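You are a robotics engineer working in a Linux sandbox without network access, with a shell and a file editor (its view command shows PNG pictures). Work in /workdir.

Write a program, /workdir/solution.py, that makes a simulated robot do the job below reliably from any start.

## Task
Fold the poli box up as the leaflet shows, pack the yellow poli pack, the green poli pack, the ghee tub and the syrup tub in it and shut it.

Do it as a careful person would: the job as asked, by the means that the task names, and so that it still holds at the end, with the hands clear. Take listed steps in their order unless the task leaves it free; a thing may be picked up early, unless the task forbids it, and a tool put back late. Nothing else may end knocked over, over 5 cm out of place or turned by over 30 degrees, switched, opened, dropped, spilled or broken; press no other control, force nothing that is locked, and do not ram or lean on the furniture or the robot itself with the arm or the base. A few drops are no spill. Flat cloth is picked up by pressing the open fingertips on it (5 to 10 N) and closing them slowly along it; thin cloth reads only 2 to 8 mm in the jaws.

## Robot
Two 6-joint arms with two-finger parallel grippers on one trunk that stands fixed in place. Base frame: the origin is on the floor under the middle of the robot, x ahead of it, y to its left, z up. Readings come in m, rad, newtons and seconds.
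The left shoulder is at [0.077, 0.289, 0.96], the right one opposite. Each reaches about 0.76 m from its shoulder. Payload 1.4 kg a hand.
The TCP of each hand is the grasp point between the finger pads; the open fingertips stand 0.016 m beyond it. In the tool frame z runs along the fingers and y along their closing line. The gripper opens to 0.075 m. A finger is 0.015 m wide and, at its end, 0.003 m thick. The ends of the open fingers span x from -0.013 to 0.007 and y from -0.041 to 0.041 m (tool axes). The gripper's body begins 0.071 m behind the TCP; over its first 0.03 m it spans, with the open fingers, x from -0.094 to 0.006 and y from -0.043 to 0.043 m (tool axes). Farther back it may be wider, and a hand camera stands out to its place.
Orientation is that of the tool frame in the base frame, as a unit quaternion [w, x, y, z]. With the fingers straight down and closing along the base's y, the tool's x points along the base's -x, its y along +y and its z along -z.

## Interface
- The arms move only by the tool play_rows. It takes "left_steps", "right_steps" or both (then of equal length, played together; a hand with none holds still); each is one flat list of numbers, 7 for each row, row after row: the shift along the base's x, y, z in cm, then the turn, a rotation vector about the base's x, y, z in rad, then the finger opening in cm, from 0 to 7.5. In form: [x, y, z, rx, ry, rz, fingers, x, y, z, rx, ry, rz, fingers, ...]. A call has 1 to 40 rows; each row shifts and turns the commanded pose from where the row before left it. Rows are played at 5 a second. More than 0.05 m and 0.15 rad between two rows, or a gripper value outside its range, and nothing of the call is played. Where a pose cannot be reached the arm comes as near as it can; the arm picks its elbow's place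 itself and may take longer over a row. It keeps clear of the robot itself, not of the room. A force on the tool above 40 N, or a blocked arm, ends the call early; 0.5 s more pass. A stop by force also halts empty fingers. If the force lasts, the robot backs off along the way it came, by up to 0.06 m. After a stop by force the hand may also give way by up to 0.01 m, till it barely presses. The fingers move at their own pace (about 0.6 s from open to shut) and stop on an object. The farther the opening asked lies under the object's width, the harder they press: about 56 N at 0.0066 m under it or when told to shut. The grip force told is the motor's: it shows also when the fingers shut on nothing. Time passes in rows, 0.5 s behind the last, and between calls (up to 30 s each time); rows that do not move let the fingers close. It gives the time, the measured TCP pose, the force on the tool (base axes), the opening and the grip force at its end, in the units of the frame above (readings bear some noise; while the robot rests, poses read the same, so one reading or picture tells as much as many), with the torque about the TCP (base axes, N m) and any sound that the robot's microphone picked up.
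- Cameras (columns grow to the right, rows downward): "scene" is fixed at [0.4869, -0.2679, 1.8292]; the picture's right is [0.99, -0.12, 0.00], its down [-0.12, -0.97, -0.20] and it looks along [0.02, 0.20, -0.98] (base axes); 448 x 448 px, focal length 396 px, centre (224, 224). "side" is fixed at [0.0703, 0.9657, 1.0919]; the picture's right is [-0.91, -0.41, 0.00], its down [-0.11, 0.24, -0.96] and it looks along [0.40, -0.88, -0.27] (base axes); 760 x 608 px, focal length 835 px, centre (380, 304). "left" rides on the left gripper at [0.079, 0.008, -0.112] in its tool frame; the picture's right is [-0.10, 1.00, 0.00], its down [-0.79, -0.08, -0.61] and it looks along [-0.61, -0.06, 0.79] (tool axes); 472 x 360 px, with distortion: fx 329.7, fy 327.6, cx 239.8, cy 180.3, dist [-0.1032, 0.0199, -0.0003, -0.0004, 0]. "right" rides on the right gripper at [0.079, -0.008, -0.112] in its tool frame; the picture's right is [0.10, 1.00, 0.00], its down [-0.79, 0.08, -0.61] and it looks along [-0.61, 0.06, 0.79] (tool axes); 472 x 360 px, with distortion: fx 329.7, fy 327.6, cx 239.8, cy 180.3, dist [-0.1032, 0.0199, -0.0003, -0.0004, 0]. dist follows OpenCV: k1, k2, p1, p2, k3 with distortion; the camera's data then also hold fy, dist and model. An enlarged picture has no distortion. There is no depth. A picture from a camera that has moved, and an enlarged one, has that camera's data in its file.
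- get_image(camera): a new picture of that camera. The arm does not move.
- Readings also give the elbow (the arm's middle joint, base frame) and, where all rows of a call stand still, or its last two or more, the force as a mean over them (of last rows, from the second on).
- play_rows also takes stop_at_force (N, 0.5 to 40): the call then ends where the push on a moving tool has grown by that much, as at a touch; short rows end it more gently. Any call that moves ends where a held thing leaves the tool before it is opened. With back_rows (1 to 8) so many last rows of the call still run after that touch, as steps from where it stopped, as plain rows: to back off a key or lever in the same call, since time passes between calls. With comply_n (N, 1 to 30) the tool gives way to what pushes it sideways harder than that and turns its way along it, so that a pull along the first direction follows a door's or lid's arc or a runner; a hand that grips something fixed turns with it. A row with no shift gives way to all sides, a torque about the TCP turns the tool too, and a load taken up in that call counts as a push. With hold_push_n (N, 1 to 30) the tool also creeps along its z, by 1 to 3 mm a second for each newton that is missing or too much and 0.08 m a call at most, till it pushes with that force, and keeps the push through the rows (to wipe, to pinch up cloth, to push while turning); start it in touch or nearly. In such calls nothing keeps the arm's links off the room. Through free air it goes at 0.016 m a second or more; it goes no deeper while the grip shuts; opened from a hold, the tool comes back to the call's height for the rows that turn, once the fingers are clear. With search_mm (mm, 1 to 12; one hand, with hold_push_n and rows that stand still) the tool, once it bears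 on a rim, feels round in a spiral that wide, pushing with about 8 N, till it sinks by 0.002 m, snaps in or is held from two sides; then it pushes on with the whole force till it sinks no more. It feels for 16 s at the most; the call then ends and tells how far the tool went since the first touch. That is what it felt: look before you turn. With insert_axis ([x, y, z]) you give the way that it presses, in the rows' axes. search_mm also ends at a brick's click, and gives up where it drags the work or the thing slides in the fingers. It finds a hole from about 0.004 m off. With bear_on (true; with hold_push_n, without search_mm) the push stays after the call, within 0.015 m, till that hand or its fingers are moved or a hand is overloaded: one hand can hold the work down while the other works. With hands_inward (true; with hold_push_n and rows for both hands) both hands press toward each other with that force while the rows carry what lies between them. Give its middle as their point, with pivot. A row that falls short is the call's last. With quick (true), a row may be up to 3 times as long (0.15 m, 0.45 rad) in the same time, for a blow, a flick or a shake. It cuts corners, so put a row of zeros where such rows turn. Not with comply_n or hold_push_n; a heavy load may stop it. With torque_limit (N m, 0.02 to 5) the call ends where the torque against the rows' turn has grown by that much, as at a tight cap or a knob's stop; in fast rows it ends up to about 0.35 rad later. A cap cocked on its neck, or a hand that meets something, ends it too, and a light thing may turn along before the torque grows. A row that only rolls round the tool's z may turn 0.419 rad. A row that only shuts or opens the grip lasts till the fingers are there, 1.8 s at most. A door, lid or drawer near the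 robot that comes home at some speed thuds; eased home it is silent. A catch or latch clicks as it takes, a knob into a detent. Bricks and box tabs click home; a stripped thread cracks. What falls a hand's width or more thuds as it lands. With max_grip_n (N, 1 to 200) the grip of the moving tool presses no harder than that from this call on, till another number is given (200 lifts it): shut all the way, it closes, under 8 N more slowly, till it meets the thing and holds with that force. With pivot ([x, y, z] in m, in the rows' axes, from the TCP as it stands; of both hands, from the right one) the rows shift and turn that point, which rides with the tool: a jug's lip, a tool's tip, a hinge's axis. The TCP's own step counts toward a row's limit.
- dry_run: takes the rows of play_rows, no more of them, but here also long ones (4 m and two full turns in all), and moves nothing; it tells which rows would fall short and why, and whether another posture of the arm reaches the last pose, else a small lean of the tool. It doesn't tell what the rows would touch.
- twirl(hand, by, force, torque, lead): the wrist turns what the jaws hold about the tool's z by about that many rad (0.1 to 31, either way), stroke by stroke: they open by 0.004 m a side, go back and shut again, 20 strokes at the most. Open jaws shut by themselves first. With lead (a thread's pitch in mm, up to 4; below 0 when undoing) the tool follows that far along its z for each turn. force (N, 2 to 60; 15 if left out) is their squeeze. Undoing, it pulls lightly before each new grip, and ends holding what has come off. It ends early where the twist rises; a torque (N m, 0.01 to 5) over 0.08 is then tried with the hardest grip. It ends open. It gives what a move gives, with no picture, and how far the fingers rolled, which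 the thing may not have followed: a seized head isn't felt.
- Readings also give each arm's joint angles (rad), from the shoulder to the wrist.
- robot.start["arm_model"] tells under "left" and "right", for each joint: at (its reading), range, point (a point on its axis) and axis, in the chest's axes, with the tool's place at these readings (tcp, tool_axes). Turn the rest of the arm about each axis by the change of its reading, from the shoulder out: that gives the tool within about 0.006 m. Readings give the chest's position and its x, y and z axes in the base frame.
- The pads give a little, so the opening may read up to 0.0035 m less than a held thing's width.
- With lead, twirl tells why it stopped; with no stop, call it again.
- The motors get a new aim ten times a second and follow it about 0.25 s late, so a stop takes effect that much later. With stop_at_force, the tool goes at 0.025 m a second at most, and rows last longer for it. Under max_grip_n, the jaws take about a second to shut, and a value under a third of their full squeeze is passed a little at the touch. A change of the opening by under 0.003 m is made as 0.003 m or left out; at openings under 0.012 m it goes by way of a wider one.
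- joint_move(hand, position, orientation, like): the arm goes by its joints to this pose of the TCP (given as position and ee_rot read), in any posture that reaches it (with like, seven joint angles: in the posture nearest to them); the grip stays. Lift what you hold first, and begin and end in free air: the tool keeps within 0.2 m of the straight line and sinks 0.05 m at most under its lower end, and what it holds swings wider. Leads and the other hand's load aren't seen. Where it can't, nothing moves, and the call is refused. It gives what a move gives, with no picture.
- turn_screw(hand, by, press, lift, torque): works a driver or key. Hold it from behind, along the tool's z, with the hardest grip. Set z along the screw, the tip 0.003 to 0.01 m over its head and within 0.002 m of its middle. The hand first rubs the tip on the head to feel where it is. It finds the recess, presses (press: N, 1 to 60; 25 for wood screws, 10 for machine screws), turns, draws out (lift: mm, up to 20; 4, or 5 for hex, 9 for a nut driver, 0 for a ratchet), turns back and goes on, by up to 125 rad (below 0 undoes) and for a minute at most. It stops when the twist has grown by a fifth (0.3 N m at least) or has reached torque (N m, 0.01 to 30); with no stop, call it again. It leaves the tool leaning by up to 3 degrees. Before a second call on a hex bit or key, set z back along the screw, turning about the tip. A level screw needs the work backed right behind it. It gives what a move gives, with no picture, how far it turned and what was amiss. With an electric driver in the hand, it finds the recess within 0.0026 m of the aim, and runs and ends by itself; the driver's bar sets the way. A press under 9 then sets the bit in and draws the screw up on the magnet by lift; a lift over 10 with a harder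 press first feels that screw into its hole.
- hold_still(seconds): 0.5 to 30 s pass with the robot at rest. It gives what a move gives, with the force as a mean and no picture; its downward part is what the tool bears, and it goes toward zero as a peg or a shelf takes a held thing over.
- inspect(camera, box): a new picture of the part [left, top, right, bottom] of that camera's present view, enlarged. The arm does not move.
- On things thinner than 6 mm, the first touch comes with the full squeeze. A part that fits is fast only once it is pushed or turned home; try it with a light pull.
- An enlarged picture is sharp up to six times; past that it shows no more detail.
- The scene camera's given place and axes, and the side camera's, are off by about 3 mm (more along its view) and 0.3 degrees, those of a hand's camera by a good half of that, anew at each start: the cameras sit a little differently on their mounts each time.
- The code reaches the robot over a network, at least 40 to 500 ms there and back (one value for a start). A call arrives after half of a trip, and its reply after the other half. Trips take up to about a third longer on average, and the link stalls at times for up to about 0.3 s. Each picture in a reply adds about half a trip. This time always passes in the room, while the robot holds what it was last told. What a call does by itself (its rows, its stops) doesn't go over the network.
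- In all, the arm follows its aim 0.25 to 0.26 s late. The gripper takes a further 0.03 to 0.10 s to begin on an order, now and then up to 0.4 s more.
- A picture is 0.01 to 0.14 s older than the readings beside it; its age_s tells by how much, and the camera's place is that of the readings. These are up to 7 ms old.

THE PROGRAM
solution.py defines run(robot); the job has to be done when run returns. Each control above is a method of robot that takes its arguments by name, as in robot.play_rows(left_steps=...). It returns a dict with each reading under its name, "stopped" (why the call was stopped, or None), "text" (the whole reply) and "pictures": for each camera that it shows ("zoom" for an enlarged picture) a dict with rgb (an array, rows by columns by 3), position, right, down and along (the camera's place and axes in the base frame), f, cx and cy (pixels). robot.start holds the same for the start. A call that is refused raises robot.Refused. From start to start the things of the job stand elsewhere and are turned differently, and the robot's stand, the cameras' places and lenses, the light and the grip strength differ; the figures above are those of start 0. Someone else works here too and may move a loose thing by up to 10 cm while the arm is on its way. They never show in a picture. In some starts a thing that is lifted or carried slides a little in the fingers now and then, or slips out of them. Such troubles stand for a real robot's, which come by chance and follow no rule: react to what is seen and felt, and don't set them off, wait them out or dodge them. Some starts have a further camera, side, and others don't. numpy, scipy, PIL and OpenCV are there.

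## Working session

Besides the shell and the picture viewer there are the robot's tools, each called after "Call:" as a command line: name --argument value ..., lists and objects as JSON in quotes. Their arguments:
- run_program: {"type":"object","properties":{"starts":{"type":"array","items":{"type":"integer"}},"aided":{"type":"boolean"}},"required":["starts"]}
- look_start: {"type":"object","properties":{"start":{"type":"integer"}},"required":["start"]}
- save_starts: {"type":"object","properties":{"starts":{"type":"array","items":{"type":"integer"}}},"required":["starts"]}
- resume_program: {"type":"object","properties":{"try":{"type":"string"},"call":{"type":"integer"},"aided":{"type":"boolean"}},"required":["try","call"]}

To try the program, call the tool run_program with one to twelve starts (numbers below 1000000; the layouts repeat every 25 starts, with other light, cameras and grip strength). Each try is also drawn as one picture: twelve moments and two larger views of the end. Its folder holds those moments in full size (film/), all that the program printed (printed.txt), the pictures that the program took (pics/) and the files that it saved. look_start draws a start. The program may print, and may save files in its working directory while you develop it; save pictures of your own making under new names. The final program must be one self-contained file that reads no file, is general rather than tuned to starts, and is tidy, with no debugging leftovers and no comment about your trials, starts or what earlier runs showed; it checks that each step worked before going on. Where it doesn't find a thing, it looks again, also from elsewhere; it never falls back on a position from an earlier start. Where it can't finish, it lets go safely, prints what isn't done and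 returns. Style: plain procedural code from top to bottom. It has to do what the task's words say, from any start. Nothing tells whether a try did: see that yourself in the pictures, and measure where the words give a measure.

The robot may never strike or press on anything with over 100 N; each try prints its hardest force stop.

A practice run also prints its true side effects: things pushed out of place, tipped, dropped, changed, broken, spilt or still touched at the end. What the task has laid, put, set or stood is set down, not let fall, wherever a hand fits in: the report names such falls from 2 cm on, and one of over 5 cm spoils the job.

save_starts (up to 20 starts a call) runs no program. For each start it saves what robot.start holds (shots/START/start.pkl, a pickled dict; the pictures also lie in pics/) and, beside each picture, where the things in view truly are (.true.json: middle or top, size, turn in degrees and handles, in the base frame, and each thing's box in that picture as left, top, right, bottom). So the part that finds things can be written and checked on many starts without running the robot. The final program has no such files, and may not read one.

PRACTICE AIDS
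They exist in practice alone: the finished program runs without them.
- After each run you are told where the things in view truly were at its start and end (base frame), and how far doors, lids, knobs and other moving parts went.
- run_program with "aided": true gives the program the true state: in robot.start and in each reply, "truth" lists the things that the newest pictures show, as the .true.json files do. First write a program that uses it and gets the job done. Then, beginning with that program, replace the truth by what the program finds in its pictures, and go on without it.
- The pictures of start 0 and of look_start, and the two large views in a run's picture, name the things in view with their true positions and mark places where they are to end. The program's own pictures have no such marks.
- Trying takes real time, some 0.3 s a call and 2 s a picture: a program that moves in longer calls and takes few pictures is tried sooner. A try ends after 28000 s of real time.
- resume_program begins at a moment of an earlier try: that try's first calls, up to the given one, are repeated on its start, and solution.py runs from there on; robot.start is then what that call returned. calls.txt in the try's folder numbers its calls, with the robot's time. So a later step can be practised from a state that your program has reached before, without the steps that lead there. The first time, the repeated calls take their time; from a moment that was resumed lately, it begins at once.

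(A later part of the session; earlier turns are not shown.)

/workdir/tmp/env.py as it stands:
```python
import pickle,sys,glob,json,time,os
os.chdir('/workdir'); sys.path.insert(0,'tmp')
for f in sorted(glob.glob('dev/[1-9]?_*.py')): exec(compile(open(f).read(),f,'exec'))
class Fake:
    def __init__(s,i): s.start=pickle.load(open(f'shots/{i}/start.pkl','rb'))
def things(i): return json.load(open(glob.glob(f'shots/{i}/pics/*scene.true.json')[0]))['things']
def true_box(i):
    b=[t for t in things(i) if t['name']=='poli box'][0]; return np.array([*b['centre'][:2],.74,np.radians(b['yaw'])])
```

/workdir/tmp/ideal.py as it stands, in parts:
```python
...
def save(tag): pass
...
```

Call:
run_program --starts '[136,137,138,139,140,141,142,143,144,145,146,147]' --aided true

```text
start 136: the program ran to its end; ended at 1987 s after 543 calls; force stops 0; side effects: none; picture: runs/113_start136/film.png
truly, at the start (base frame, m): poli box middle [0.332, 0.199, 0.741], turned 74.0 degrees; poli pack middle [0.611, 0.018, 0.757], turned -43.0 degrees; poli box inside top [0.331, 0.199, 0.743], turned 74.0 degrees; poli pack middle [0.556, -0.04, 0.757], turned -43.0 degrees; ghee tub middle [0.465, -0.071, 0.759], turned -43.0 degrees; syrup tub middle [0.53, -0.132, 0.759], turned -43.0 degrees; poli box front wall middle [0.448, 0.165, 0.741], turned to -0.0 degrees (shut 90.0, open 0.0); poli box right side middle [0.364, 0.31, 0.741], turned to 0.0 degrees (shut 90.0, open 0.0); poli box left side middle [0.3, 0.088, 0.741], turned to 0.0 degrees (shut 90.0, open 0.0); poli box back wall middle [0.216, 0.232, 0.741], turned to -0.0 degrees (shut 90.0, open 0.0); poli box wall top middle [0.475, 0.158, 0.741], turned to -0.0 degrees (shut 90.0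, open 0.0); poli box right front ear middle [0.482, 0.276, 0.741], turned to -0.0 degrees (shut 90.0, open 0.0); poli box left front ear middle [0.418, 0.054, 0.741], turned to -0.0 degrees (shut 90.0, open 0.0); poli box inner wall middle [0.5, 0.15, 0.741], turned to 0.0 degrees (shut 90.0, open 0.0); poli box right back ear middle [0.249, 0.343, 0.741], turned to 0.0 degrees (shut 90.0, open 0.0); poli box left back ear middle [0.185, 0.121, 0.741], turned to 0.0 degrees (shut 90.0, open 0.0)
truly, at the end (base frame, m): poli box middle [0.344, 0.309, 0.741], turned 170.0 degrees; poli pack middle [0.353, 0.353, 0.756], turned 170.0 degrees; poli box inside top [0.344, 0.307, 0.743], turned 170.0 degrees; poli pack middle [0.342, 0.298, 0.756], turned 170.0 degrees; ghee tub middle [0.37, 0.242, 0.758], turned -10.0 degrees; syrup tub middle [0.299, 0.255, 0.758], turned -11.0 degrees
truly, parts that move: poli box front wall turns from 90 (shut) to 0 (open) degrees: -0 at the start, -0.2 to 90.6 on the way, 89.4 at the end; poli box right side turns from 90 (shut) to 0 (open) degrees: 0 at the start, 0 to 159.9 on the way, 89.6 at the end; poli box left side turns from 90 (shut) to 0 (open) degrees: 0 at the start, 0 to 160.5 on the way, 90.3 at the end; poli box back wall turns from 90 (shut) to 0 (open) degrees: -0 at the start, -3.4 to 90.5 on the way, 87.5 at the end; poli box wall top turns from 90 (shut) to 0 (open) degrees: -0 at the start, -0.2 to 91.4 on the way, 90.9 at the end; poli box right front ear turns from 90 (shut) to 0 (open) degrees: -0 at the start, -75.8 to 157.6 on the way, 89.6 at the end; poli box left front ear turns from 90 (shut) to 0 (open) degrees: -0 at the start, -77.7 to 157.6 on the way, 89.6 at the end; poli box inner wall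 turns from 90 (shut) to 0 (open) degrees: 0 at the start, 0 to 109.9 on the way, 88.2 at the end

start 137: the program ran to its end; ended at 1864 s after 567 calls; force stops 0; side effects: none; picture: runs/113_start137/film.png
truly, at the start (base frame, m): poli box middle [0.509, 0.206, 0.741], turned 9.0 degrees; poli pack middle [0.549, -0.151, 0.757], turned -89.0 degrees; poli box inside top [0.509, 0.208, 0.743], turned 9.0 degrees; poli pack middle [0.469, -0.152, 0.757], turned -89.0 degrees; ghee tub middle [0.383, -0.108, 0.759], turned -89.0 degrees; syrup tub middle [0.385, -0.198, 0.759], turned -89.0 degrees; poli box left side middle [0.395, 0.188, 0.741], turned to 0.0 degrees (shut 90.0, open 0.0); poli box left front ear middle [0.415, 0.067, 0.741], turned to -0.0 degrees (shut 90.0, open 0.0); poli box left back ear middle [0.376, 0.306, 0.741], turned to 0.0 degrees (shut 90.0, open 0.0); poli box front wall middle [0.529, 0.087, 0.741], turned to -0.0 degrees (shut 90.0, open 0.0); poli box wall top middle [0.534, 0.06, 0.741], turned to -0.0 degrees (shut 90.0, open 0.0); poli box back wall middle [0.49, 0.326, 0.741], turned to -0.0 degrees (shut 90.0, open 0.0); poli box inner wall middle [0.538, 0.034, 0.741], turned to 0.0 degrees (shut 90.0, open 0.0); poli box left lid wing middle [0.366, 0.425, 0.741], turned to 0.0 degrees (shut 90.0, open 0.0); poli box right side middle [0.624, 0.225, 0.741], turned to 0.0 degrees (shut 90.0, open 0.0); poli box lid middle [0.471, 0.44, 0.741], turned to 0.0 degrees (shut 90.0, open 0.0)
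truly, at the end (base frame, m): poli box middle [0.46, 0.13, 0.741], turned 45.0 degrees; poli pack middle [0.493, 0.1, 0.756], turned 46.0 degrees; poli box inside top [0.459, 0.131, 0.743], turned 45.0 degrees; poli pack middle [0.452, 0.141, 0.756], turned 45.0 degrees; ghee tub middle [0.392, 0.144, 0.758], turned -134.0 degrees; syrup tub middle [0.438, 0.2, 0.758], turned 45.0 degrees
truly, parts that move: poli box left side turns from 90 (shut) to 0 (open) degrees: 0 at the start, 0 to 151.2 on the way, 90.5 at the end; poli box left front ear turns from 90 (shut) to 0 (open) degrees: -0 at the start, -47 to 157.7 on the way, 89.6 at the end; poli box left back ear turns from 90 (shut) to 0 (open) degrees: 0 at the start, -40.7 to 158.6 on the way, 89.5 at the end; poli box front wall turns from 90 (shut) to 0 (open) degrees: -0 at the start, -3 to 90.3 on the way, 89.4 at the end; poli box wall top turns from 90 (shut) to 0 (open) degrees: -0 at the start, -0.1 to 90.1 on the way, 88.8 at the end; poli box back wall turns from 90 (shut) to 0 (open) degrees: -0 at the start, -2.3 to 90.5 on the way, 87.5 at the end; poli box inner wall turns from 90 (shut) to 0 (open) degrees: 0 at the start, 0 to 109.6 on the way, 90.3 at the end; poli box left lid wing turns from 90 (shut) to 0 (open) degrees: 0 at the start, 0 to 158.2 on the way, 92.5 at the end

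start 138: the program ran to its end; ended at 2000 s after 578 calls; force stops 0; side effects: none; picture: runs/113_start138/film.png
truly, at the start (base frame, m): poli box middle [0.256, 0.18, 0.741], turned 57.0 degrees; poli pack middle [0.614, 0.087, 0.757], turned -37.0 degrees; poli box inside top [0.254, 0.181, 0.743], turned 57.0 degrees; poli pack middle [0.566, 0.023, 0.757], turned -37.0 degrees; ghee tub middle [0.48, -0.019, 0.759], turned -37.0 degrees; syrup tub middle [0.552, -0.072, 0.759], turned -37.0 degrees; poli box right side middle [0.318, 0.277, 0.741], turned to 0.0 degrees (shut 90.0, open 0.0); poli box right front ear middle [0.421, 0.211, 0.741], turned to -0.0 degrees (shut 90.0, open 0.0); poli box front wall middle [0.357, 0.115, 0.741], turned to -0.0 degrees (shut 90.0, open 0.0); poli box left front ear middle [0.297, 0.017, 0.741], turned to -0.0 degrees (shut 90.0, open 0.0); poli box wall top middle [0.38, 0.1, 0.741], turned to -0.0 degrees (shut 90.0, open 0.0); poli box right back ear middle [0.217, 0.342, 0.741], turned to 0.0 degrees (shut 90.0, open 0.0); poli box inner wall middle [0.403, 0.086, 0.741], turned to 0.0 degrees (shut 90.0, open 0.0); poli box back wall middle [0.154, 0.245, 0.741], turned to -0.0 degrees (shut 90.0, open 0.0); poli box left side middle [0.193, 0.082, 0.741], turned to 0.0 degrees (shut 90.0, open 0.0); box leaflet middle [0.533, 0.439, 0.873], turned -42.0 degrees
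truly, at the end (base frame, m): poli box middle [0.345, 0.153, 0.741], turned 34.0 degrees; poli pack middle [0.372, 0.121, 0.756], turned -146.0 degrees; poli box inside top [0.344, 0.154, 0.743], turned 34.0 degrees; poli pack middle [0.339, 0.168, 0.756], turned 34.0 degrees; ghee tub middle [0.28, 0.189, 0.758], turned -146.0 degrees; syrup tub middle [0.341, 0.227, 0.758], turned -116.0 degrees
truly, parts that move: poli box right side turns from 90 (shut) to 0 (open) degrees: 0 at the start, 0 to 159.7 on the way, 89.9 at the end; poli box right front ear turns from 90 (shut) to 0 (open) degrees: -0 at the start, -75 to 152.4 on the way, 89.6 at the end; poli box front wall turns from 90 (shut) to 0 (open) degrees: -0 at the start, -9.5 to 90.7 on the way, 89.4 at the end; poli box left front ear turns from 90 (shut) to 0 (open) degrees: -0 at the start, -76.1 to 158 on the way, 89.6 at the end; poli box wall top turns from 90 (shut) to 0 (open) degrees: -0 at the start, -0.2 to 90.5 on the way, 89.3 at the end; poli box right back ear turns from 90 (shut) to 0 (open) degrees: 0 at the start, -75 to 155.5 on the way, 89.4 at the end; poli box inner wall turns from 90 (shut) to 0 (open) degrees: 0 at the start, 0 to 107.8 on the way, 89.8 at the end; poli box back wall turns from 90 (shut) to 0 (open) degrees: -0 at the start, -4.2 to 90.5 on the way, 87.5 at the end

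start 139: the program ran to its end; ended at 1856 s after 558 calls; force stops 0; side effects: none; picture: runs/113_start139/film.png
truly, at the start (base frame, m): poli box middle [0.289, 0.214, 0.741], turned 35.0 degrees; poli pack middle [0.549, 0.02, 0.757], turned -47.0 degrees; poli box inside top [0.288, 0.215, 0.743], turned 35.0 degrees; poli pack middle [0.491, -0.035, 0.757], turned -47.0 degrees; ghee tub middle [0.399, -0.061, 0.759], turned -47.0 degrees; syrup tub middle [0.461, -0.126, 0.759], turned -47.0 degrees; poli box right side middle [0.384, 0.28, 0.741], turned to 0.0 degrees (shut 90.0, open 0.0); poli box right front ear middle [0.454, 0.18, 0.741], turned to -0.0 degrees (shut 90.0, open 0.0); poli box front wall middle [0.359, 0.115, 0.741], turned to -0.0 degrees (shut 90.0, open 0.0); poli box wall top middle [0.374, 0.093, 0.741], turned to -0.0 degrees (shut 90.0, open 0.0); poli box right back ear middle [0.314, 0.378, 0.741], turned to 0.0 degrees (shut 90.0, open 0.0); poli box back wall middle [0.22, 0.312, 0.741], turned to -0.0 degrees (shut 90.0, open 0.0); poli box inner wall middle [0.39, 0.07, 0.741], turned to 0.0 degrees (shut 90.0, open 0.0); poli box left front ear middle [0.265, 0.047, 0.741], turned to -0.0 degrees (shut 90.0, open 0.0); poli box left side middle [0.194, 0.147, 0.741], turned to 0.0 degrees (shut 90.0, open 0.0); box leaflet middle [0.491, 0.452, 0.873], turned -30.0 degrees
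truly, at the end (base frame, m): poli box middle [0.331, 0.254, 0.741], turned 172.0 degrees; poli pack middle [0.333, 0.29, 0.756], turned 172.0 degrees; poli box inside top [0.331, 0.252, 0.743], turned 172.0 degrees; poli pack middle [0.322, 0.235, 0.756], turned 172.0 degrees; ghee tub middle [0.354, 0.187, 0.759], turned -8.0 degrees; syrup tub middle [0.281, 0.191, 0.758], turned -69.0 degrees
truly, parts that move: poli box right side turns from 90 (shut) to 0 (open) degrees: 0 at the start, 0 to 160 on the way, 91.4 at the end; poli box right front ear turns from 90 (shut) to 0 (open) degrees: -0 at the start, -76.2 to 158.5 on the way, 89.6 at the end; poli box front wall turns from 90 (shut) to 0 (open) degrees: -0 at the start, -0.1 to 90.6 on the way, 89.4 at the end; poli box wall top turns from 90 (shut) to 0 (open) degrees: -0 at the start, -0.2 to 90.3 on the way, 90 at the end; poli box right back ear turns from 90 (shut) to 0 (open) degrees: 0 at the start, -76.1 to 157.5 on the way, 90 at the end; poli box back wall turns from 90 (shut) to 0 (open) degrees: -0 at the start, -3 to 90.5 on the way, 87.5 at the end; poli box inner wall turns from 90 (shut) to 0 (open) degrees: 0 at the start, 0 to 108.8 on the way, 89.1 at the end; poli box left front ear turns from 90 (shut) to 0 (open) degrees: -0 at the start, -75.9 to 157.7 on the way, 89.6 at the end

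start 140: the program ran to its end; ended at 2051 s after 587 calls; force stops 0; side effects: none; picture: runs/113_start140/film.png
truly, at the start (base frame, m): poli box middle [0.413, 0.199, 0.741], turned 22.0 degrees; poli pack middle [0.716, 0.003, 0.757], turned -45.0 degrees; poli box inside top [0.413, 0.2, 0.743], turned 22.0 degrees; poli pack middle [0.66, -0.054, 0.757], turned -45.0 degrees; ghee tub middle [0.568, -0.083, 0.759], turned -45.0 degrees; syrup tub middle [0.632, -0.146, 0.759], turned -45.0 degrees; poli box left side middle [0.306, 0.156, 0.741], turned to 0.0 degrees (shut 90.0, open 0.0); poli box left front ear middle [0.351, 0.042, 0.741], turned to -0.0 degrees (shut 90.0, open 0.0); poli box left back ear middle [0.262, 0.268, 0.741], turned to 0.0 degrees (shut 90.0, open 0.0); poli box front wall middle [0.458, 0.086, 0.741], turned to -0.0 degrees (shut 90.0, open 0.0); poli box wall top middle [0.468, 0.061, 0.741], turned to -0.0 degrees (shut 90.0, open 0.0); poli box back wall middle [0.369, 0.311, 0.741], turned to -0.0 degrees (shut 90.0, open 0.0); poli box inner wall middle [0.478, 0.036, 0.741], turned to 0.0 degrees (shut 90.0, open 0.0); poli box right side middle [0.521, 0.241, 0.741], turned to 0.0 degrees (shut 90.0, open 0.0); poli box right front ear middle [0.566, 0.127, 0.741], turned to -0.0 degrees (shut 90.0, open 0.0); poli box left lid wing middle [0.227, 0.383, 0.741], turned to 0.0 degrees (shut 90.0, open 0.0)
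truly, at the end (base frame, m): poli box middle [0.408, 0.136, 0.741], turned 153.0 degrees; poli pack middle [0.425, 0.175, 0.756], turned 153.0 degrees; poli box inside top [0.407, 0.135, 0.743], turned 153.0 degrees; poli pack middle [0.399, 0.124, 0.756], turned 154.0 degrees; ghee tub middle [0.409, 0.057, 0.758], turned -117.0 degrees; syrup tub middle [0.348, 0.091, 0.758], turned -117.0 degrees
truly, parts that move: poli box left side turns from 90 (shut) to 0 (open) degrees: 0 at the start, 0 to 144.7 on the way, 89.9 at the end; poli box left front ear turns from 90 (shut) to 0 (open) degrees: -0 at the start, -20.5 to 157.3 on the way, 89.6 at the end; poli box left back ear turns from 90 (shut) to 0 (open) degrees: 0 at the start, -24.2 to 158.2 on the way, 89.4 at the end; poli box front wall turns from 90 (shut) to 0 (open) degrees: -0 at the start, -0 to 90.4 on the way, 89.4 at the end; poli box wall top turns from 90 (shut) to 0 (open) degrees: -0 at the start, -0.1 to 95.6 on the way, 88.9 at the end; poli box back wall turns from 90 (shut) to 0 (open) degrees: -0 at the start, -2.3 to 90.5 on the way, 87.5 at the end; poli box inner wall turns from 90 (shut) to 0 (open) degrees: 0 at the start, 0 to 109.7 on the way, 90.3 at the end; poli box right side turns from 90 (shut) to 0 (open) degrees: 0 at the start, 0 to 145.8 on the way, 89.6 at the end

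start 141: the program ran to its end; ended at 1791 s after 501 calls; force stops 0; side effects: none; picture: runs/113_start141/film.png
truly, at the start (base frame, m): poli box middle [0.393, 0.189, 0.741], turned 34.0 degrees; poli pack middle [0.668, -0.021, 0.757], turned -33.0 degrees; poli box inside top [0.392, 0.191, 0.743], turned 34.0 degrees; poli pack middle [0.624, -0.088, 0.757], turned -33.0 degrees; ghee tub middle [0.54, -0.135, 0.759], turned -33.0 degrees; syrup tub middle [0.615, -0.184, 0.759], turned -33.0 degrees; poli box left side middle [0.297, 0.125, 0.741], turned to 0.0 degrees (shut 90.0, open 0.0); poli box left front ear middle [0.365, 0.023, 0.741], turned to -0.0 degrees (shut 90.0, open 0.0); poli box left back ear middle [0.23, 0.225, 0.741], turned to 0.0 degrees (shut 90.0, open 0.0); poli box front wall middle [0.46, 0.089, 0.741], turned to -0.0 degrees (shut 90.0, open 0.0); poli box back wall middle [0.326, 0.29, 0.741], turned to -0.0 degrees (shut 90.0, open 0.0); poli box wall top middle [0.475, 0.066, 0.741], turned to -0.0 degrees (shut 90.0, open 0.0); poli box inner wall middle [0.49, 0.044, 0.741], turned to 0.0 degrees (shut 90.0, open 0.0); poli box right side middle [0.489, 0.254, 0.741], turned to 0.0 degrees (shut 90.0, open 0.0); poli box left lid wing middle [0.172, 0.33, 0.741], turned to 0.0 degrees (shut 90.0, open 0.0); poli box right front ear middle [0.557, 0.152, 0.741], turned to -0.0 degrees (shut 90.0, open 0.0)
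truly, at the end (base frame, m): poli box middle [0.359, 0.29, 0.741], turned -159.0 degrees; poli pack middle [0.339, 0.332, 0.756], turned -159.0 degrees; poli box inside top [0.36, 0.289, 0.743], turned -159.0 degrees; poli pack middle [0.364, 0.281, 0.756], turned 20.0 degrees; ghee tub middle [0.416, 0.244, 0.758], turned -69.0 degrees; syrup tub middle [0.348, 0.216, 0.758], turned -159.0 degrees
truly, parts that move: poli box left side turns from 90 (shut) to 0 (open) degrees: 0 at the start, 0 to 159.9 on the way, 90.9 at the end; poli box left front ear turns from 90 (shut) to 0 (open) degrees: -0 at the start, -75.7 to 158.5 on the way, 89.6 at the end; poli box left back ear turns from 90 (shut) to 0 (open) degrees: 0 at the start, -75.6 to 155.7 on the way, 89.5 at the end; poli box front wall turns from 90 (shut) to 0 (open) degrees: -0 at the start, -0.5 to 90.3 on the way, 89.4 at the end; poli box back wall turns from 90 (shut) to 0 (open) degrees: -0 at the start, -2.5 to 90.5 on the way, 87.5 at the end; poli box wall top turns from 90 (shut) to 0 (open) degrees: -0 at the start, -0.2 to 89.4 on the way, 89 at the end; poli box inner wall turns from 90 (shut) to 0 (open) degrees: 0 at the start, 0 to 109.5 on the way, 90.2 at the end; poli box right side turns from 90 (shut) to 0 (open) degrees: 0 at the start, 0 to 160 on the way, 89.6 at the end

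start 142: the program ran to its end; ended at 1609 s after 466 calls; force stops 1, the hardest at 40 N; side effects: none; picture: runs/113_start142/film.png
truly, at the start (base frame, m): poli box middle [0.457, 0.105, 0.741], turned 74.0 degrees; poli pack middle [0.738, -0.088, 0.757], turned -34.0 degrees; poli box inside top [0.455, 0.105, 0.743], turned 74.0 degrees; poli pack middle [0.693, -0.154, 0.757], turned -34.0 degrees; ghee tub middle [0.608, -0.199, 0.759], turned -34.0 degrees; syrup tub middle [0.683, -0.25, 0.759], turned -34.0 degrees; poli box left back ear middle [0.31, 0.026, 0.741], turned to 0.0 degrees (shut 90.0, open 0.0); poli box back wall middle [0.341, 0.138, 0.741], turned to -0.0 degrees (shut 90.0, open 0.0); poli box left lid wing middle [0.198, 0.068, 0.741], turned to 0.0 degrees (shut 90.0, open 0.0); poli box lid middle [0.229, 0.169, 0.741], turned to -0.0 degrees (shut 90.0, open 0.0); poli box left side middle [0.425, -0.007, 0.741], turned to 0.0 degrees (shut 90.0, open 0.0); poli box right back ear middle [0.373, 0.249, 0.741], turned to 0.0 degrees (shut 90.0, open 0.0); poli box right lid wing middle [0.255, 0.272, 0.741], turned to 0.0 degrees (shut 90.0, open 0.0); poli box right side middle [0.488, 0.216, 0.741], turned to 0.0 degrees (shut 90.0, open 0.0); poli box lid flap middle [0.123, 0.199, 0.741], turned to 0.0 degrees (shut 90.0, open 0.0); poli box left front ear middle [0.543, -0.04, 0.741], turned to -0.0 degrees (shut 90.0, open 0.0)
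truly, at the end (base frame, m): poli box middle [0.486, 0.148, 0.741], turned 132.0 degrees; poli pack middle [0.522, 0.177, 0.756], turned 132.0 degrees; poli box inside top [0.485, 0.147, 0.743], turned 132.0 degrees; poli pack middle [0.481, 0.139, 0.756], turned 132.0 degrees; ghee tub middle [0.471, 0.081, 0.758], turned -48.0 degrees; syrup tub middle [0.423, 0.134, 0.758], turned -48.0 degrees
truly, parts that move: poli box left back ear turns from 90 (shut) to 0 (open) degrees: 0 at the start, -24.8 to 157.8 on the way, 89.4 at the end; poli box back wall turns from 90 (shut) to 0 (open) degrees: -0 at the start, -2.2 to 90.5 on the way, 87.5 at the end; poli box left lid wing turns from 90 (shut) to 0 (open) degrees: 0 at the start, 0 to 155.2 on the way, 90.8 at the end; poli box lid turns from 90 (shut) to 0 (open) degrees: -0 at the start, -0.2 to 94.6 on the way, 94.5 at the end; poli box left side turns from 90 (shut) to 0 (open) degrees: 0 at the start, 0 to 146.3 on the way, 90.1 at the end; poli box right back ear turns from 90 (shut) to 0 (open) degrees: 0 at the start, -76.6 to 155.5 on the way, 89.4 at the end; poli box right lid wing turns from 90 (shut) to 0 (open) degrees: 0 at the start, 0 to 156.7 on the way, 91.8 at the end; poli box right side turns from 90 (shut) to 0 (open) degrees: 0 at the start, 0 to 160.2 on the way, 90.1 at the end

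start 143: the program ran to its end; ended at 2261 s after 650 calls; force stops 0; side effects: none; picture: runs/113_start143/film.png
truly, at the start (base frame, m): poli box middle [0.469, 0.197, 0.741], turned 4.0 degrees; poli pack middle [0.554, -0.134, 0.757], turned -92.0 degrees; poli box inside top [0.469, 0.198, 0.743], turned 4.0 degrees; poli pack middle [0.474, -0.131, 0.757], turned -92.0 degrees; ghee tub middle [0.39, -0.083, 0.759], turned -92.0 degrees; syrup tub middle [0.387, -0.173, 0.759], turned -92.0 degrees; poli box left front ear middle [0.361, 0.067, 0.741], turned to -0.0 degrees (shut 90.0, open 0.0); poli box left side middle [0.353, 0.189, 0.741], turned to 0.0 degrees (shut 90.0, open 0.0); order tray middle [0.469, -0.131, 0.746], turned -92.0 degrees; poli box front wall middle [0.476, 0.076, 0.741], turned to -0.0 degrees (shut 90.0, open 0.0); poli box wall top middle [0.478, 0.049, 0.741], turned to -0.0 degrees (shut 90.0, open 0.0); poli box inner wall middle [0.48, 0.022, 0.741], turned to 0.0 degrees (shut 90.0, open 0.0); poli box left back ear middle [0.346, 0.309, 0.741], turned to 0.0 degrees (shut 90.0, open 0.0); poli box back wall middle [0.461, 0.317, 0.741], turned to -0.0 degrees (shut 90.0, open 0.0); poli box right front ear middle [0.592, 0.082, 0.741], turned to -0.0 degrees (shut 90.0, open 0.0); poli box right side middle [0.584, 0.204, 0.741], turned to 0.0 degrees (shut 90.0, open 0.0)
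truly, at the end (base frame, m): poli box middle [0.479, 0.124, 0.741], turned 143.0 degrees; poli pack middle [0.514, 0.153, 0.756], turned 143.0 degrees; poli box inside top [0.478, 0.123, 0.743], turned 143.0 degrees; poli pack middle [0.479, 0.105, 0.756], turned 143.0 degrees; ghee tub middle [0.474, 0.052, 0.758], turned -38.0 degrees; syrup tub middle [0.416, 0.094, 0.758], turned -37.0 degrees
truly, parts that move: poli box left front ear turns from 90 (shut) to 0 (open) degrees: -0 at the start, -46.1 to 157.2 on the way, 89.6 at the end; poli box left side turns from 90 (shut) to 0 (open) degrees: 0 at the start, 0 to 151 on the way, 90.2 at the end; poli box front wall turns from 90 (shut) to 0 (open) degrees: -0 at the start, -2.2 to 90.4 on the way, 89.4 at the end; poli box wall top turns from 90 (shut) to 0 (open) degrees: -0 at the start, -0.1 to 94.6 on the way, 94 at the end; poli box inner wall turns from 90 (shut) to 0 (open) degrees: 0 at the start, 0 to 109.9 on the way, 85.2 at the end; poli box left back ear turns from 90 (shut) to 0 (open) degrees: 0 at the start, -39.9 to 158.8 on the way, 89.4 at the end; poli box back wall turns from 90 (shut) to 0 (open) degrees: -0 at the start, -2.3 to 90.5 on the way, 87.5 at the end; poli box right front ear turns from 90 (shut) to 0 (open) degrees: -0 at the start, -75.1 to 154 on the way, 89.6 at the end

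start 144: the program ran to its end; ended at 1979 s after 593 calls; force stops 0; side effects: none; picture: runs/113_start144/film.png
truly, at the start (base frame, m): poli box middle [0.383, 0.111, 0.741], turned 51.0 degrees; poli pack middle [0.694, -0.216, 0.757], turned -139.0 degrees; poli box inside top [0.381, 0.112, 0.743], turned 51.0 degrees; poli pack middle [0.642, -0.156, 0.757], turned -139.0 degrees; ghee tub middle [0.62, -0.062, 0.759], turned -139.0 degrees; syrup tub middle [0.552, -0.121, 0.759], turned -139.0 degrees; poli box left front ear middle [0.406, -0.056, 0.741], turned to -0.0 degrees (shut 90.0, open 0.0); poli box left back ear middle [0.217, 0.096, 0.741], turned to 0.0 degrees (shut 90.0, open 0.0); poli box left side middle [0.31, 0.021, 0.741], turned to 0.0 degrees (shut 90.0, open 0.0); poli box back wall middle [0.289, 0.186, 0.741], turned to -0.0 degrees (shut 90.0, open 0.0); poli box left lid wing middle [0.13, 0.178, 0.741], turned to 0.0 degrees (shut 90.0, open 0.0); poli box wall top middle [0.498, 0.018, 0.741], turned to -0.0 degrees (shut 90.0, open 0.0); poli box inner wall middle [0.519, 0.001, 0.741], turned to 0.0 degrees (shut 90.0, open 0.0); poli box lid middle [0.199, 0.259, 0.741], turned to 0.0 degrees (shut 90.0, open 0.0); poli box front wall middle [0.477, 0.035, 0.741], turned to -0.0 degrees (shut 90.0, open 0.0); poli box right back ear middle [0.361, 0.276, 0.741], turned to 0.0 degrees (shut 90.0, open 0.0)
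truly, at the end (base frame, m): poli box middle [0.479, 0.045, 0.741], turned 36.0 degrees; poli pack middle [0.504, 0.012, 0.756], turned 36.0 degrees; poli box inside top [0.478, 0.046, 0.743], turned 36.0 degrees; poli pack middle [0.47, 0.06, 0.756], turned -145.0 degrees; ghee tub middle [0.409, 0.079, 0.758], turned -83.0 degrees; syrup tub middle [0.467, 0.121, 0.758], turned -83.0 degrees
truly, parts that move: poli box left front ear turns from 90 (shut) to 0 (open) degrees: -0 at the start, -76.1 to 157.7 on the way, 89.6 at the end; poli box left back ear turns from 90 (shut) to 0 (open) degrees: 0 at the start, -76 to 157.2 on the way, 89.5 at the end; poli box left side turns from 90 (shut) to 0 (open) degrees: 0 at the start, 0 to 160 on the way, 89.6 at the end; poli box back wall turns from 90 (shut) to 0 (open) degrees: -0 at the start, -2.2 to 90.5 on the way, 87.5 at the end; poli box left lid wing turns from 90 (shut) to 0 (open) degrees: 0 at the start, -0.2 to 159 on the way, 92.5 at the end; poli box wall top turns from 90 (shut) to 0 (open) degrees: -0 at the start, -0.2 to 97 on the way, 89.2 at the end; poli box inner wall turns from 90 (shut) to 0 (open) degrees: 0 at the start, 0 to 110.2 on the way, 89.9 at the end; poli box lid turns from 90 (shut) to 0 (open) degrees: 0 at the start, -0.3 to 94.6 on the way, 94.5 at the end

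start 145: the program ran to its end; ended at 1693 s after 492 calls; force stops 0; side effects: none; picture: runs/113_start145/film.png
truly, at the start (base frame, m): poli box middle [0.44, 0.202, 0.741], turned 14.0 degrees; poli pack middle [0.469, -0.125, 0.757], turned -91.0 degrees; poli box inside top [0.439, 0.203, 0.743], turned 14.0 degrees; poli pack middle [0.389, -0.123, 0.757], turned -91.0 degrees; ghee tub middle [0.305, -0.077, 0.759], turned -91.0 degrees; syrup tub middle [0.304, -0.167, 0.759], turned -91.0 degrees; poli box left side middle [0.328, 0.173, 0.741], turned to 0.0 degrees (shut 90.0, open 0.0); order tray middle [0.384, -0.123, 0.746], turned -91.0 degrees; poli box left front ear middle [0.358, 0.055, 0.741], turned to -0.0 degrees (shut 90.0, open 0.0); poli box left back ear middle [0.298, 0.29, 0.741], turned to 0.0 degrees (shut 90.0, open 0.0); poli box front wall middle [0.469, 0.084, 0.741], turned to -0.0 degrees (shut 90.0, open 0.0); poli box wall top middle [0.476, 0.058, 0.741], turned to -0.0 degrees (shut 90.0, open 0.0); poli box back wall middle [0.41, 0.319, 0.741], turned to -0.0 degrees (shut 90.0, open 0.0); poli box inner wall middle [0.482, 0.032, 0.741], turned to 0.0 degrees (shut 90.0, open 0.0); poli box right side middle [0.552, 0.23, 0.741], turned to 0.0 degrees (shut 90.0, open 0.0); poli box left lid wing middle [0.279, 0.408, 0.741], turned to 0.0 degrees (shut 90.0, open 0.0)
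truly, at the end (base frame, m): poli box middle [0.491, 0.232, 0.741], turned 155.0 degrees; poli pack middle [0.536, 0.194, 0.756], turned -116.0 degrees; poli box inside top [0.49, 0.23, 0.743], turned 155.0 degrees; poli pack middle [0.493, 0.236, 0.756], turned 65.0 degrees; ghee tub middle [0.43, 0.209, 0.758], turned -115.0 degrees; syrup tub middle [0.46, 0.275, 0.758], turned -115.0 degrees
truly, parts that move: poli box left side turns from 90 (shut) to 0 (open) degrees: 0 at the start, 0 to 146 on the way, 89.5 at the end; poli box left front ear turns from 90 (shut) to 0 (open) degrees: -0 at the start, -27.6 to 157.5 on the way, 89.6 at the end; poli box left back ear turns from 90 (shut) to 0 (open) degrees: 0 at the start, -24.7 to 157.8 on the way, 89.9 at the end; poli box front wall turns from 90 (shut) to 0 (open) degrees: -0 at the start, -2.2 to 90.8 on the way, 89.4 at the end; poli box wall top turns from 90 (shut) to 0 (open) degrees: -0 at the start, -0.1 to 88.9 on the way, 88.6 at the end; poli box back wall turns from 90 (shut) to 0 (open) degrees: -0 at the start, -2.5 to 90.5 on the way, 88.3 at the end; poli box inner wall turns from 90 (shut) to 0 (open) degrees: 0 at the start, 0 to 110.4 on the way, 90.5 at the end; poli box right side turns from 90 (shut) to 0 (open) degrees: 0 at the start, 0 to 151.8 on the way, 89.6 at the end

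start 146: the program ran to its end; ended at 1805 s after 520 calls; force stops 1, the hardest at 40 N; side effects: none; picture: runs/113_start146/film.png
truly, at the start (base frame, m): poli box middle [0.387, 0.096, 0.741], turned 49.0 degrees; poli pack middle [0.577, -0.236, 0.757], turned 149.0 degrees; poli box inside top [0.386, 0.097, 0.743], turned 49.0 degrees; poli pack middle [0.619, -0.168, 0.757], turned 149.0 degrees; ghee tub middle [0.702, -0.118, 0.759], turned 149.0 degrees; syrup tub middle [0.625, -0.072, 0.759], turned 149.0 degrees; poli box left side middle [0.311, 0.009, 0.741], turned to 0.0 degrees (shut 90.0, open 0.0); poli box back wall middle [0.296, 0.176, 0.741], turned to -0.0 degrees (shut 90.0, open 0.0); poli box left back ear middle [0.221, 0.089, 0.741], turned to 0.0 degrees (shut 90.0, open 0.0); poli box left front ear middle [0.403, -0.072, 0.741], turned to -0.0 degrees (shut 90.0, open 0.0); poli box front wall middle [0.478, 0.016, 0.741], turned to -0.0 degrees (shut 90.0, open 0.0); poli box right side middle [0.463, 0.183, 0.741], turned to 0.0 degrees (shut 90.0, open 0.0); poli box right back ear middle [0.373, 0.262, 0.741], turned to 0.0 degrees (shut 90.0, open 0.0); poli box wall top middle [0.499, -0.002, 0.741], turned to -0.0 degrees (shut 90.0, open 0.0); poli box lid middle [0.21, 0.252, 0.741], turned to 0.0 degrees (shut 90.0, open 0.0); poli box left lid wing middle [0.137, 0.174, 0.741], turned to 0.0 degrees (shut 90.0, open 0.0)
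truly, at the end (base frame, m): poli box middle [0.451, 0.185, 0.741], turned 138.0 degrees; poli pack middle [0.482, 0.214, 0.756], turned -42.0 degrees; poli box inside top [0.45, 0.184, 0.743], turned 138.0 degrees; poli pack middle [0.426, 0.188, 0.756], turned 138.0 degrees; ghee tub middle [0.433, 0.113, 0.758], turned 17.0 degrees; syrup tub middle [0.377, 0.159, 0.758], turned 47.0 degrees
truly, parts that move: poli box left side turns from 90 (shut) to 0 (open) degrees: 0 at the start, 0 to 146.7 on the way, 89.7 at the end; poli box back wall turns from 90 (shut) to 0 (open) degrees: -0 at the start, -2.4 to 90.5 on the way, 87.6 at the end; poli box left back ear turns from 90 (shut) to 0 (open) degrees: 0 at the start, -27.9 to 157.9 on the way, 90 at the end; poli box left front ear turns from 90 (shut) to 0 (open) degrees: -0 at the start, -27.9 to 157.6 on the way, 89.6 at the end; poli box front wall turns from 90 (shut) to 0 (open) degrees: -0 at the start, -2.9 to 90.6 on the way, 89.4 at the end; poli box right side turns from 90 (shut) to 0 (open) degrees: 0 at the start, 0 to 159.9 on the way, 89.6 at the end; poli box right back ear turns from 90 (shut) to 0 (open) degrees: 0 at the start, -75.6 to 156.6 on the way, 90.1 at the end; poli box wall top turns from 90 (shut) to 0 (open) degrees: -0 at the start, -0.1 to 91.6 on the way, 89.7 at the end

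start 147: the program ran to its end; ended at 2040 s after 581 calls; force stops 1, the hardest at 40 N; side effects: none; picture: runs/113_start147/film.png
truly, at the start (base frame, m): poli box middle [0.4, 0.181, 0.741], turned 36.0 degrees; poli pack middle [0.678, -0.024, 0.757], turned -51.0 degrees; poli box inside top [0.399, 0.182, 0.743], turned 36.0 degrees; poli pack middle [0.616, -0.075, 0.757], turned -51.0 degrees; ghee tub middle [0.522, -0.094, 0.759], turned -51.0 degrees; syrup tub middle [0.579, -0.163, 0.759], turned -51.0 degrees; poli box left side middle [0.306, 0.113, 0.741], turned to 0.0 degrees (shut 90.0, open 0.0); poli box left back ear middle [0.236, 0.21, 0.741], turned to 0.0 degrees (shut 90.0, open 0.0); poli box back wall middle [0.329, 0.278, 0.741], turned to -0.0 degrees (shut 90.0, open 0.0); poli box left front ear middle [0.379, 0.014, 0.741], turned to -0.0 degrees (shut 90.0, open 0.0); poli box left lid wing middle [0.174, 0.312, 0.741], turned to 0.0 degrees (shut 90.0, open 0.0); poli box lid middle [0.261, 0.372, 0.741], turned to 0.0 degrees (shut 90.0, open 0.0); poli box front wall middle [0.471, 0.083, 0.741], turned to -0.0 degrees (shut 90.0, open 0.0); poli box right side middle [0.494, 0.249, 0.741], turned to 0.0 degrees (shut 90.0, open 0.0); poli box right back ear middle [0.423, 0.346, 0.741], turned to 0.0 degrees (shut 90.0, open 0.0); poli box wall top middle [0.487, 0.061, 0.741], turned to -0.0 degrees (shut 90.0, open 0.0)
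truly, at the end (base frame, m): poli box middle [0.371, 0.128, 0.741], turned 159.0 degrees; poli pack middle [0.386, 0.173, 0.756], turned 158.0 degrees; poli box inside top [0.371, 0.127, 0.743], turned 159.0 degrees; poli pack middle [0.365, 0.12, 0.756], turned 159.0 degrees; ghee tub middle [0.385, 0.05, 0.758], turned -111.0 degrees; syrup tub middle [0.32, 0.077, 0.758], turned -111.0 degrees
truly, parts that move: poli box left side turns from 90 (shut) to 0 (open) degrees: 0 at the start, 0 to 146.4 on the way, 89.7 at the end; poli box left back ear turns from 90 (shut) to 0 (open) degrees: 0 at the start, -27.9 to 157.7 on the way, 89.4 at the end; poli box back wall turns from 90 (shut) to 0 (open) degrees: -0 at the start, -2.4 to 90.5 on the way, 87.5 at the end; poli box left front ear turns from 90 (shut) to 0 (open) degrees: -0 at the start, -27.9 to 157.6 on the way, 89.6 at the end; poli box left lid wing turns from 90 (shut) to 0 (open) degrees: 0 at the start, 0 to 160.3 on the way, 93.3 at the end; poli box lid turns from 90 (shut) to 0 (open) degrees: 0 at the start, -0.3 to 94.5 on the way, 94.5 at the end; poli box front wall turns from 90 (shut) to 0 (open) degrees: -0 at the start, -1.9 to 90.5 on the way, 89.4 at the end; poli box right side turns from 90 (shut) to 0 (open) degrees: 0 at the start, 0 to 160.3 on the way, 89.6 at the end
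```

```bash
cd /workdir; cp solution.py tmp/solution_113.py; rm -rf tmp/dev113; cp -r dev tmp/dev113
cat > tmp/SUM <<'E'
#!/bin/bash
for r in "$@"; do echo "$(basename $r): $(grep -E '^(setback|while|tight|Stopped|Not tid|Traceback)' $r/log.txt | sed -E 's/stopped in row [0-9]+ //; s/; the commanded.*//; s/\(the readings.*//; s/the force on the tool passed its limit at//; s/setback: //' | cut -c1-40 | sort | uniq -c | tr -s ' ' | tr '\n' ';') $(grep -E '^[a-z_]+ [A-Z]+=|^pack ' $r/log.txt | awk '{print $1}' | uniq -c | awk '{printf "%s%s ", substr($2,1,4), $1}') $(tail -1 $r/log.txt | grep -o ' BW.*')"; done | cut -c1-260
E
chmod +x tmp/SUM; tmp/SUM runs/113_start*; grep -h '40 N' runs/113_start*/log.txt | grep '>>' | cut -c1-120; tail -qn1 tmp/ideal/1{24..35}.txt | cut -c1-150; ls runs/113_start136/film
python3 - <<'E'
from PIL import Image
import glob
ims=[Image.open(f) for f in sorted(glob.glob('/workdir/runs/113_start*/film.png'))]
print(ims[0].size)
E
```

```text
113_start136:  lift3 roll5 pinc1 roll1 pres1 pinc1 push1 roll2 pinc1 pack4 shut1   BW=87 L=96 LLW=93 RLW=91 LF=87
113_start137:  lift3 roll4 pinc1 roll1 pres1 pinc1 push1 roll2 pinc1 pack4 shut1   BW=87 L=99 LLW=90 RLW=95 LF=86
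113_start138:  lift5 roll5 pinc1 roll1 pres1 pinc1 push1 roll2 pinc1 pack4 shut1   BW=87 L=96 LLW=89 RLW=96 LF=87
113_start139:  lift3 roll6 pinc1 roll1 pres1 pinc1 push1 roll3 pinc1 pack4 shut1   BW=87 L=95 LLW=91 RLW=93 LF=87
113_start140:  1 no hand can take the tray farther; lift2 roll5 pinc1 roll1 pres1 pinc1 push1 roll2 pinc1 pack4 shut1   BW=87 L=97 LLW=93 RLW=93 LF=86
113_start141:  lift3 roll4 pinc1 roll1 pres1 pinc1 push1 roll2 pinc1 pack4 shut1   BW=87 L=96 LLW=92 RLW=92 LF=87
113_start142:  1 (left hand): 40 N ; lift3 roll4 pinc1 roll1 pres1 pinc1 push1 roll2 pinc1 pack4 shut1   BW=87 L=95 LLW=90 RLW=93 LF=87
113_start143:  4 there is no room for it; lift8 roll4 pinc1 roll1 pres1 pinc1 push1 roll2 pinc1 pack4 shut1   BW=87 L=93 LLW=92 RLW=93 LF=86
113_start144:  lift4 roll6 pinc1 roll1 pres1 pinc1 push1 roll2 pinc1 pack4 shut1   BW=87 L=96 LLW=94 RLW=91 LF=87
113_start145:  lift2 roll6 pinc1 roll1 pres1 pinc1 push1 roll3 pinc1 pack4 shut1   BW=87 L=95 LLW=92 RLW=93 LF=87
113_start146:  1 (left hand): 40 N ; lift3 roll4 pinc1 roll1 pres1 pinc1 push1 roll2 pinc1 pack4 shut1   BW=87 L=96 LLW=92 RLW=94 LF=87
113_start147:  1 (left hand): 40 N ; lift4 roll4 pinc1 roll1 pres1 pinc1 push1 roll2 pinc1 pack4 shut1   BW=87 L=96 LLW=97 RLW=94 LF=87
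   >> 98 work/_/g/lift_side ['stopped in row 31 (left hand): the force on the tool passed its limit at 40 N (the reading
   >> 97 work/_/g/lift_side ['stopped in row 37 (left hand): the force on the tool passed its limit at 40 N (the reading
   >> 160 work/_/g/lift_side ['stopped in row 33 (left hand): the force on the tool passed its limit at 40 N (the readin
00_0s.png
01_51s.png
02_96s.png
03_173s.png
04_268s.png
05_444s.png
06_643s.png
07_959s.png
08_1132s.png
09_1412s.png
10_1661s.png
11_1987s.png
(1280, 1000)tail: cannot open 'tmp/ideal/124.txt' for reading: No such file or directory
tail: cannot open 'tmp/ideal/125.txt' for reading: No such file or directory
tail: cannot open 'tmp/ideal/126.txt' for reading: No such file or directory
tail: cannot open 'tmp/ideal/127.txt' for reading: No such file or directory
tail: cannot open 'tmp/ideal/128.txt' for reading: No such file or directory
tail: cannot open 'tmp/ideal/129.txt' for reading: No such file or directory
tail: cannot open 'tmp/ideal/130.txt' for reading: No such file or directory
tail: cannot open 'tmp/ideal/131.txt' for reading: No such file or directory
tail: cannot open 'tmp/ideal/132.txt' for reading: No such file or directory
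tail: cannot open 'tmp/ideal/133.txt' for reading: No such file or directory
tail: cannot open 'tmp/ideal/134.txt' for reading: No such file or directory
tail: cannot open 'tmp/ideal/135.txt' for reading: No such file or directory
```

```bash
cd /workdir && ls -lt tmp/ideal | head -14; pgrep -af ideal.py; python3 - <<'E'
from PIL import Image
import glob
fs=sorted(glob.glob('/workdir/runs/113_start*/film/11_*.png'))
ims=[Image.open(f).convert('RGB') for f in fs]; print(ims[0].size)
w=400; ims=[i.resize((w,int(w*i.height/i.width))) for i in ims]; h=ims[0].height
M=Image.new('RGB',(w*4,h*3))
for k,i in enumerate(ims): M.paste(i,((k%4)*w,(k//4)*h))
M.save('/workdir/tmp/a.png')
E
```

```text
total 292952
-rw-r--r-- 1 agent agent    3122 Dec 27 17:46 113.txt
-rw-r--r-- 1 agent agent 2370631 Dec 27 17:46 113_7.pkl
-rw-r--r-- 1 agent agent 2370631 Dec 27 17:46 113_6.pkl
-rw-r--r-- 1 agent agent    3458 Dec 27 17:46 103.txt
-rw-r--r-- 1 agent agent 2371548 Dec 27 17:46 103_7.pkl
-rw-r--r-- 1 agent agent 2371548 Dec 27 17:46 103_6.pkl
-rw-r--r-- 1 agent agent 2370631 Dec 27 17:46 113_5.pkl
-rw-r--r-- 1 agent agent    3131 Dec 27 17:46 20.txt
-rw-r--r-- 1 agent agent 1430729 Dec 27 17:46 20_7.pkl
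-rw-r--r-- 1 agent agent 1430729 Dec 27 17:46 20_6.pkl
-rw-r--r-- 1 agent agent 2371548 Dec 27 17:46 103_5.pkl
-rw-r--r-- 1 agent agent 1430729 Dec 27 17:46 20_5.pkl
-rw-r--r-- 1 agent agent 2370582 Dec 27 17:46 113_4.pkl
(640, 400)
```

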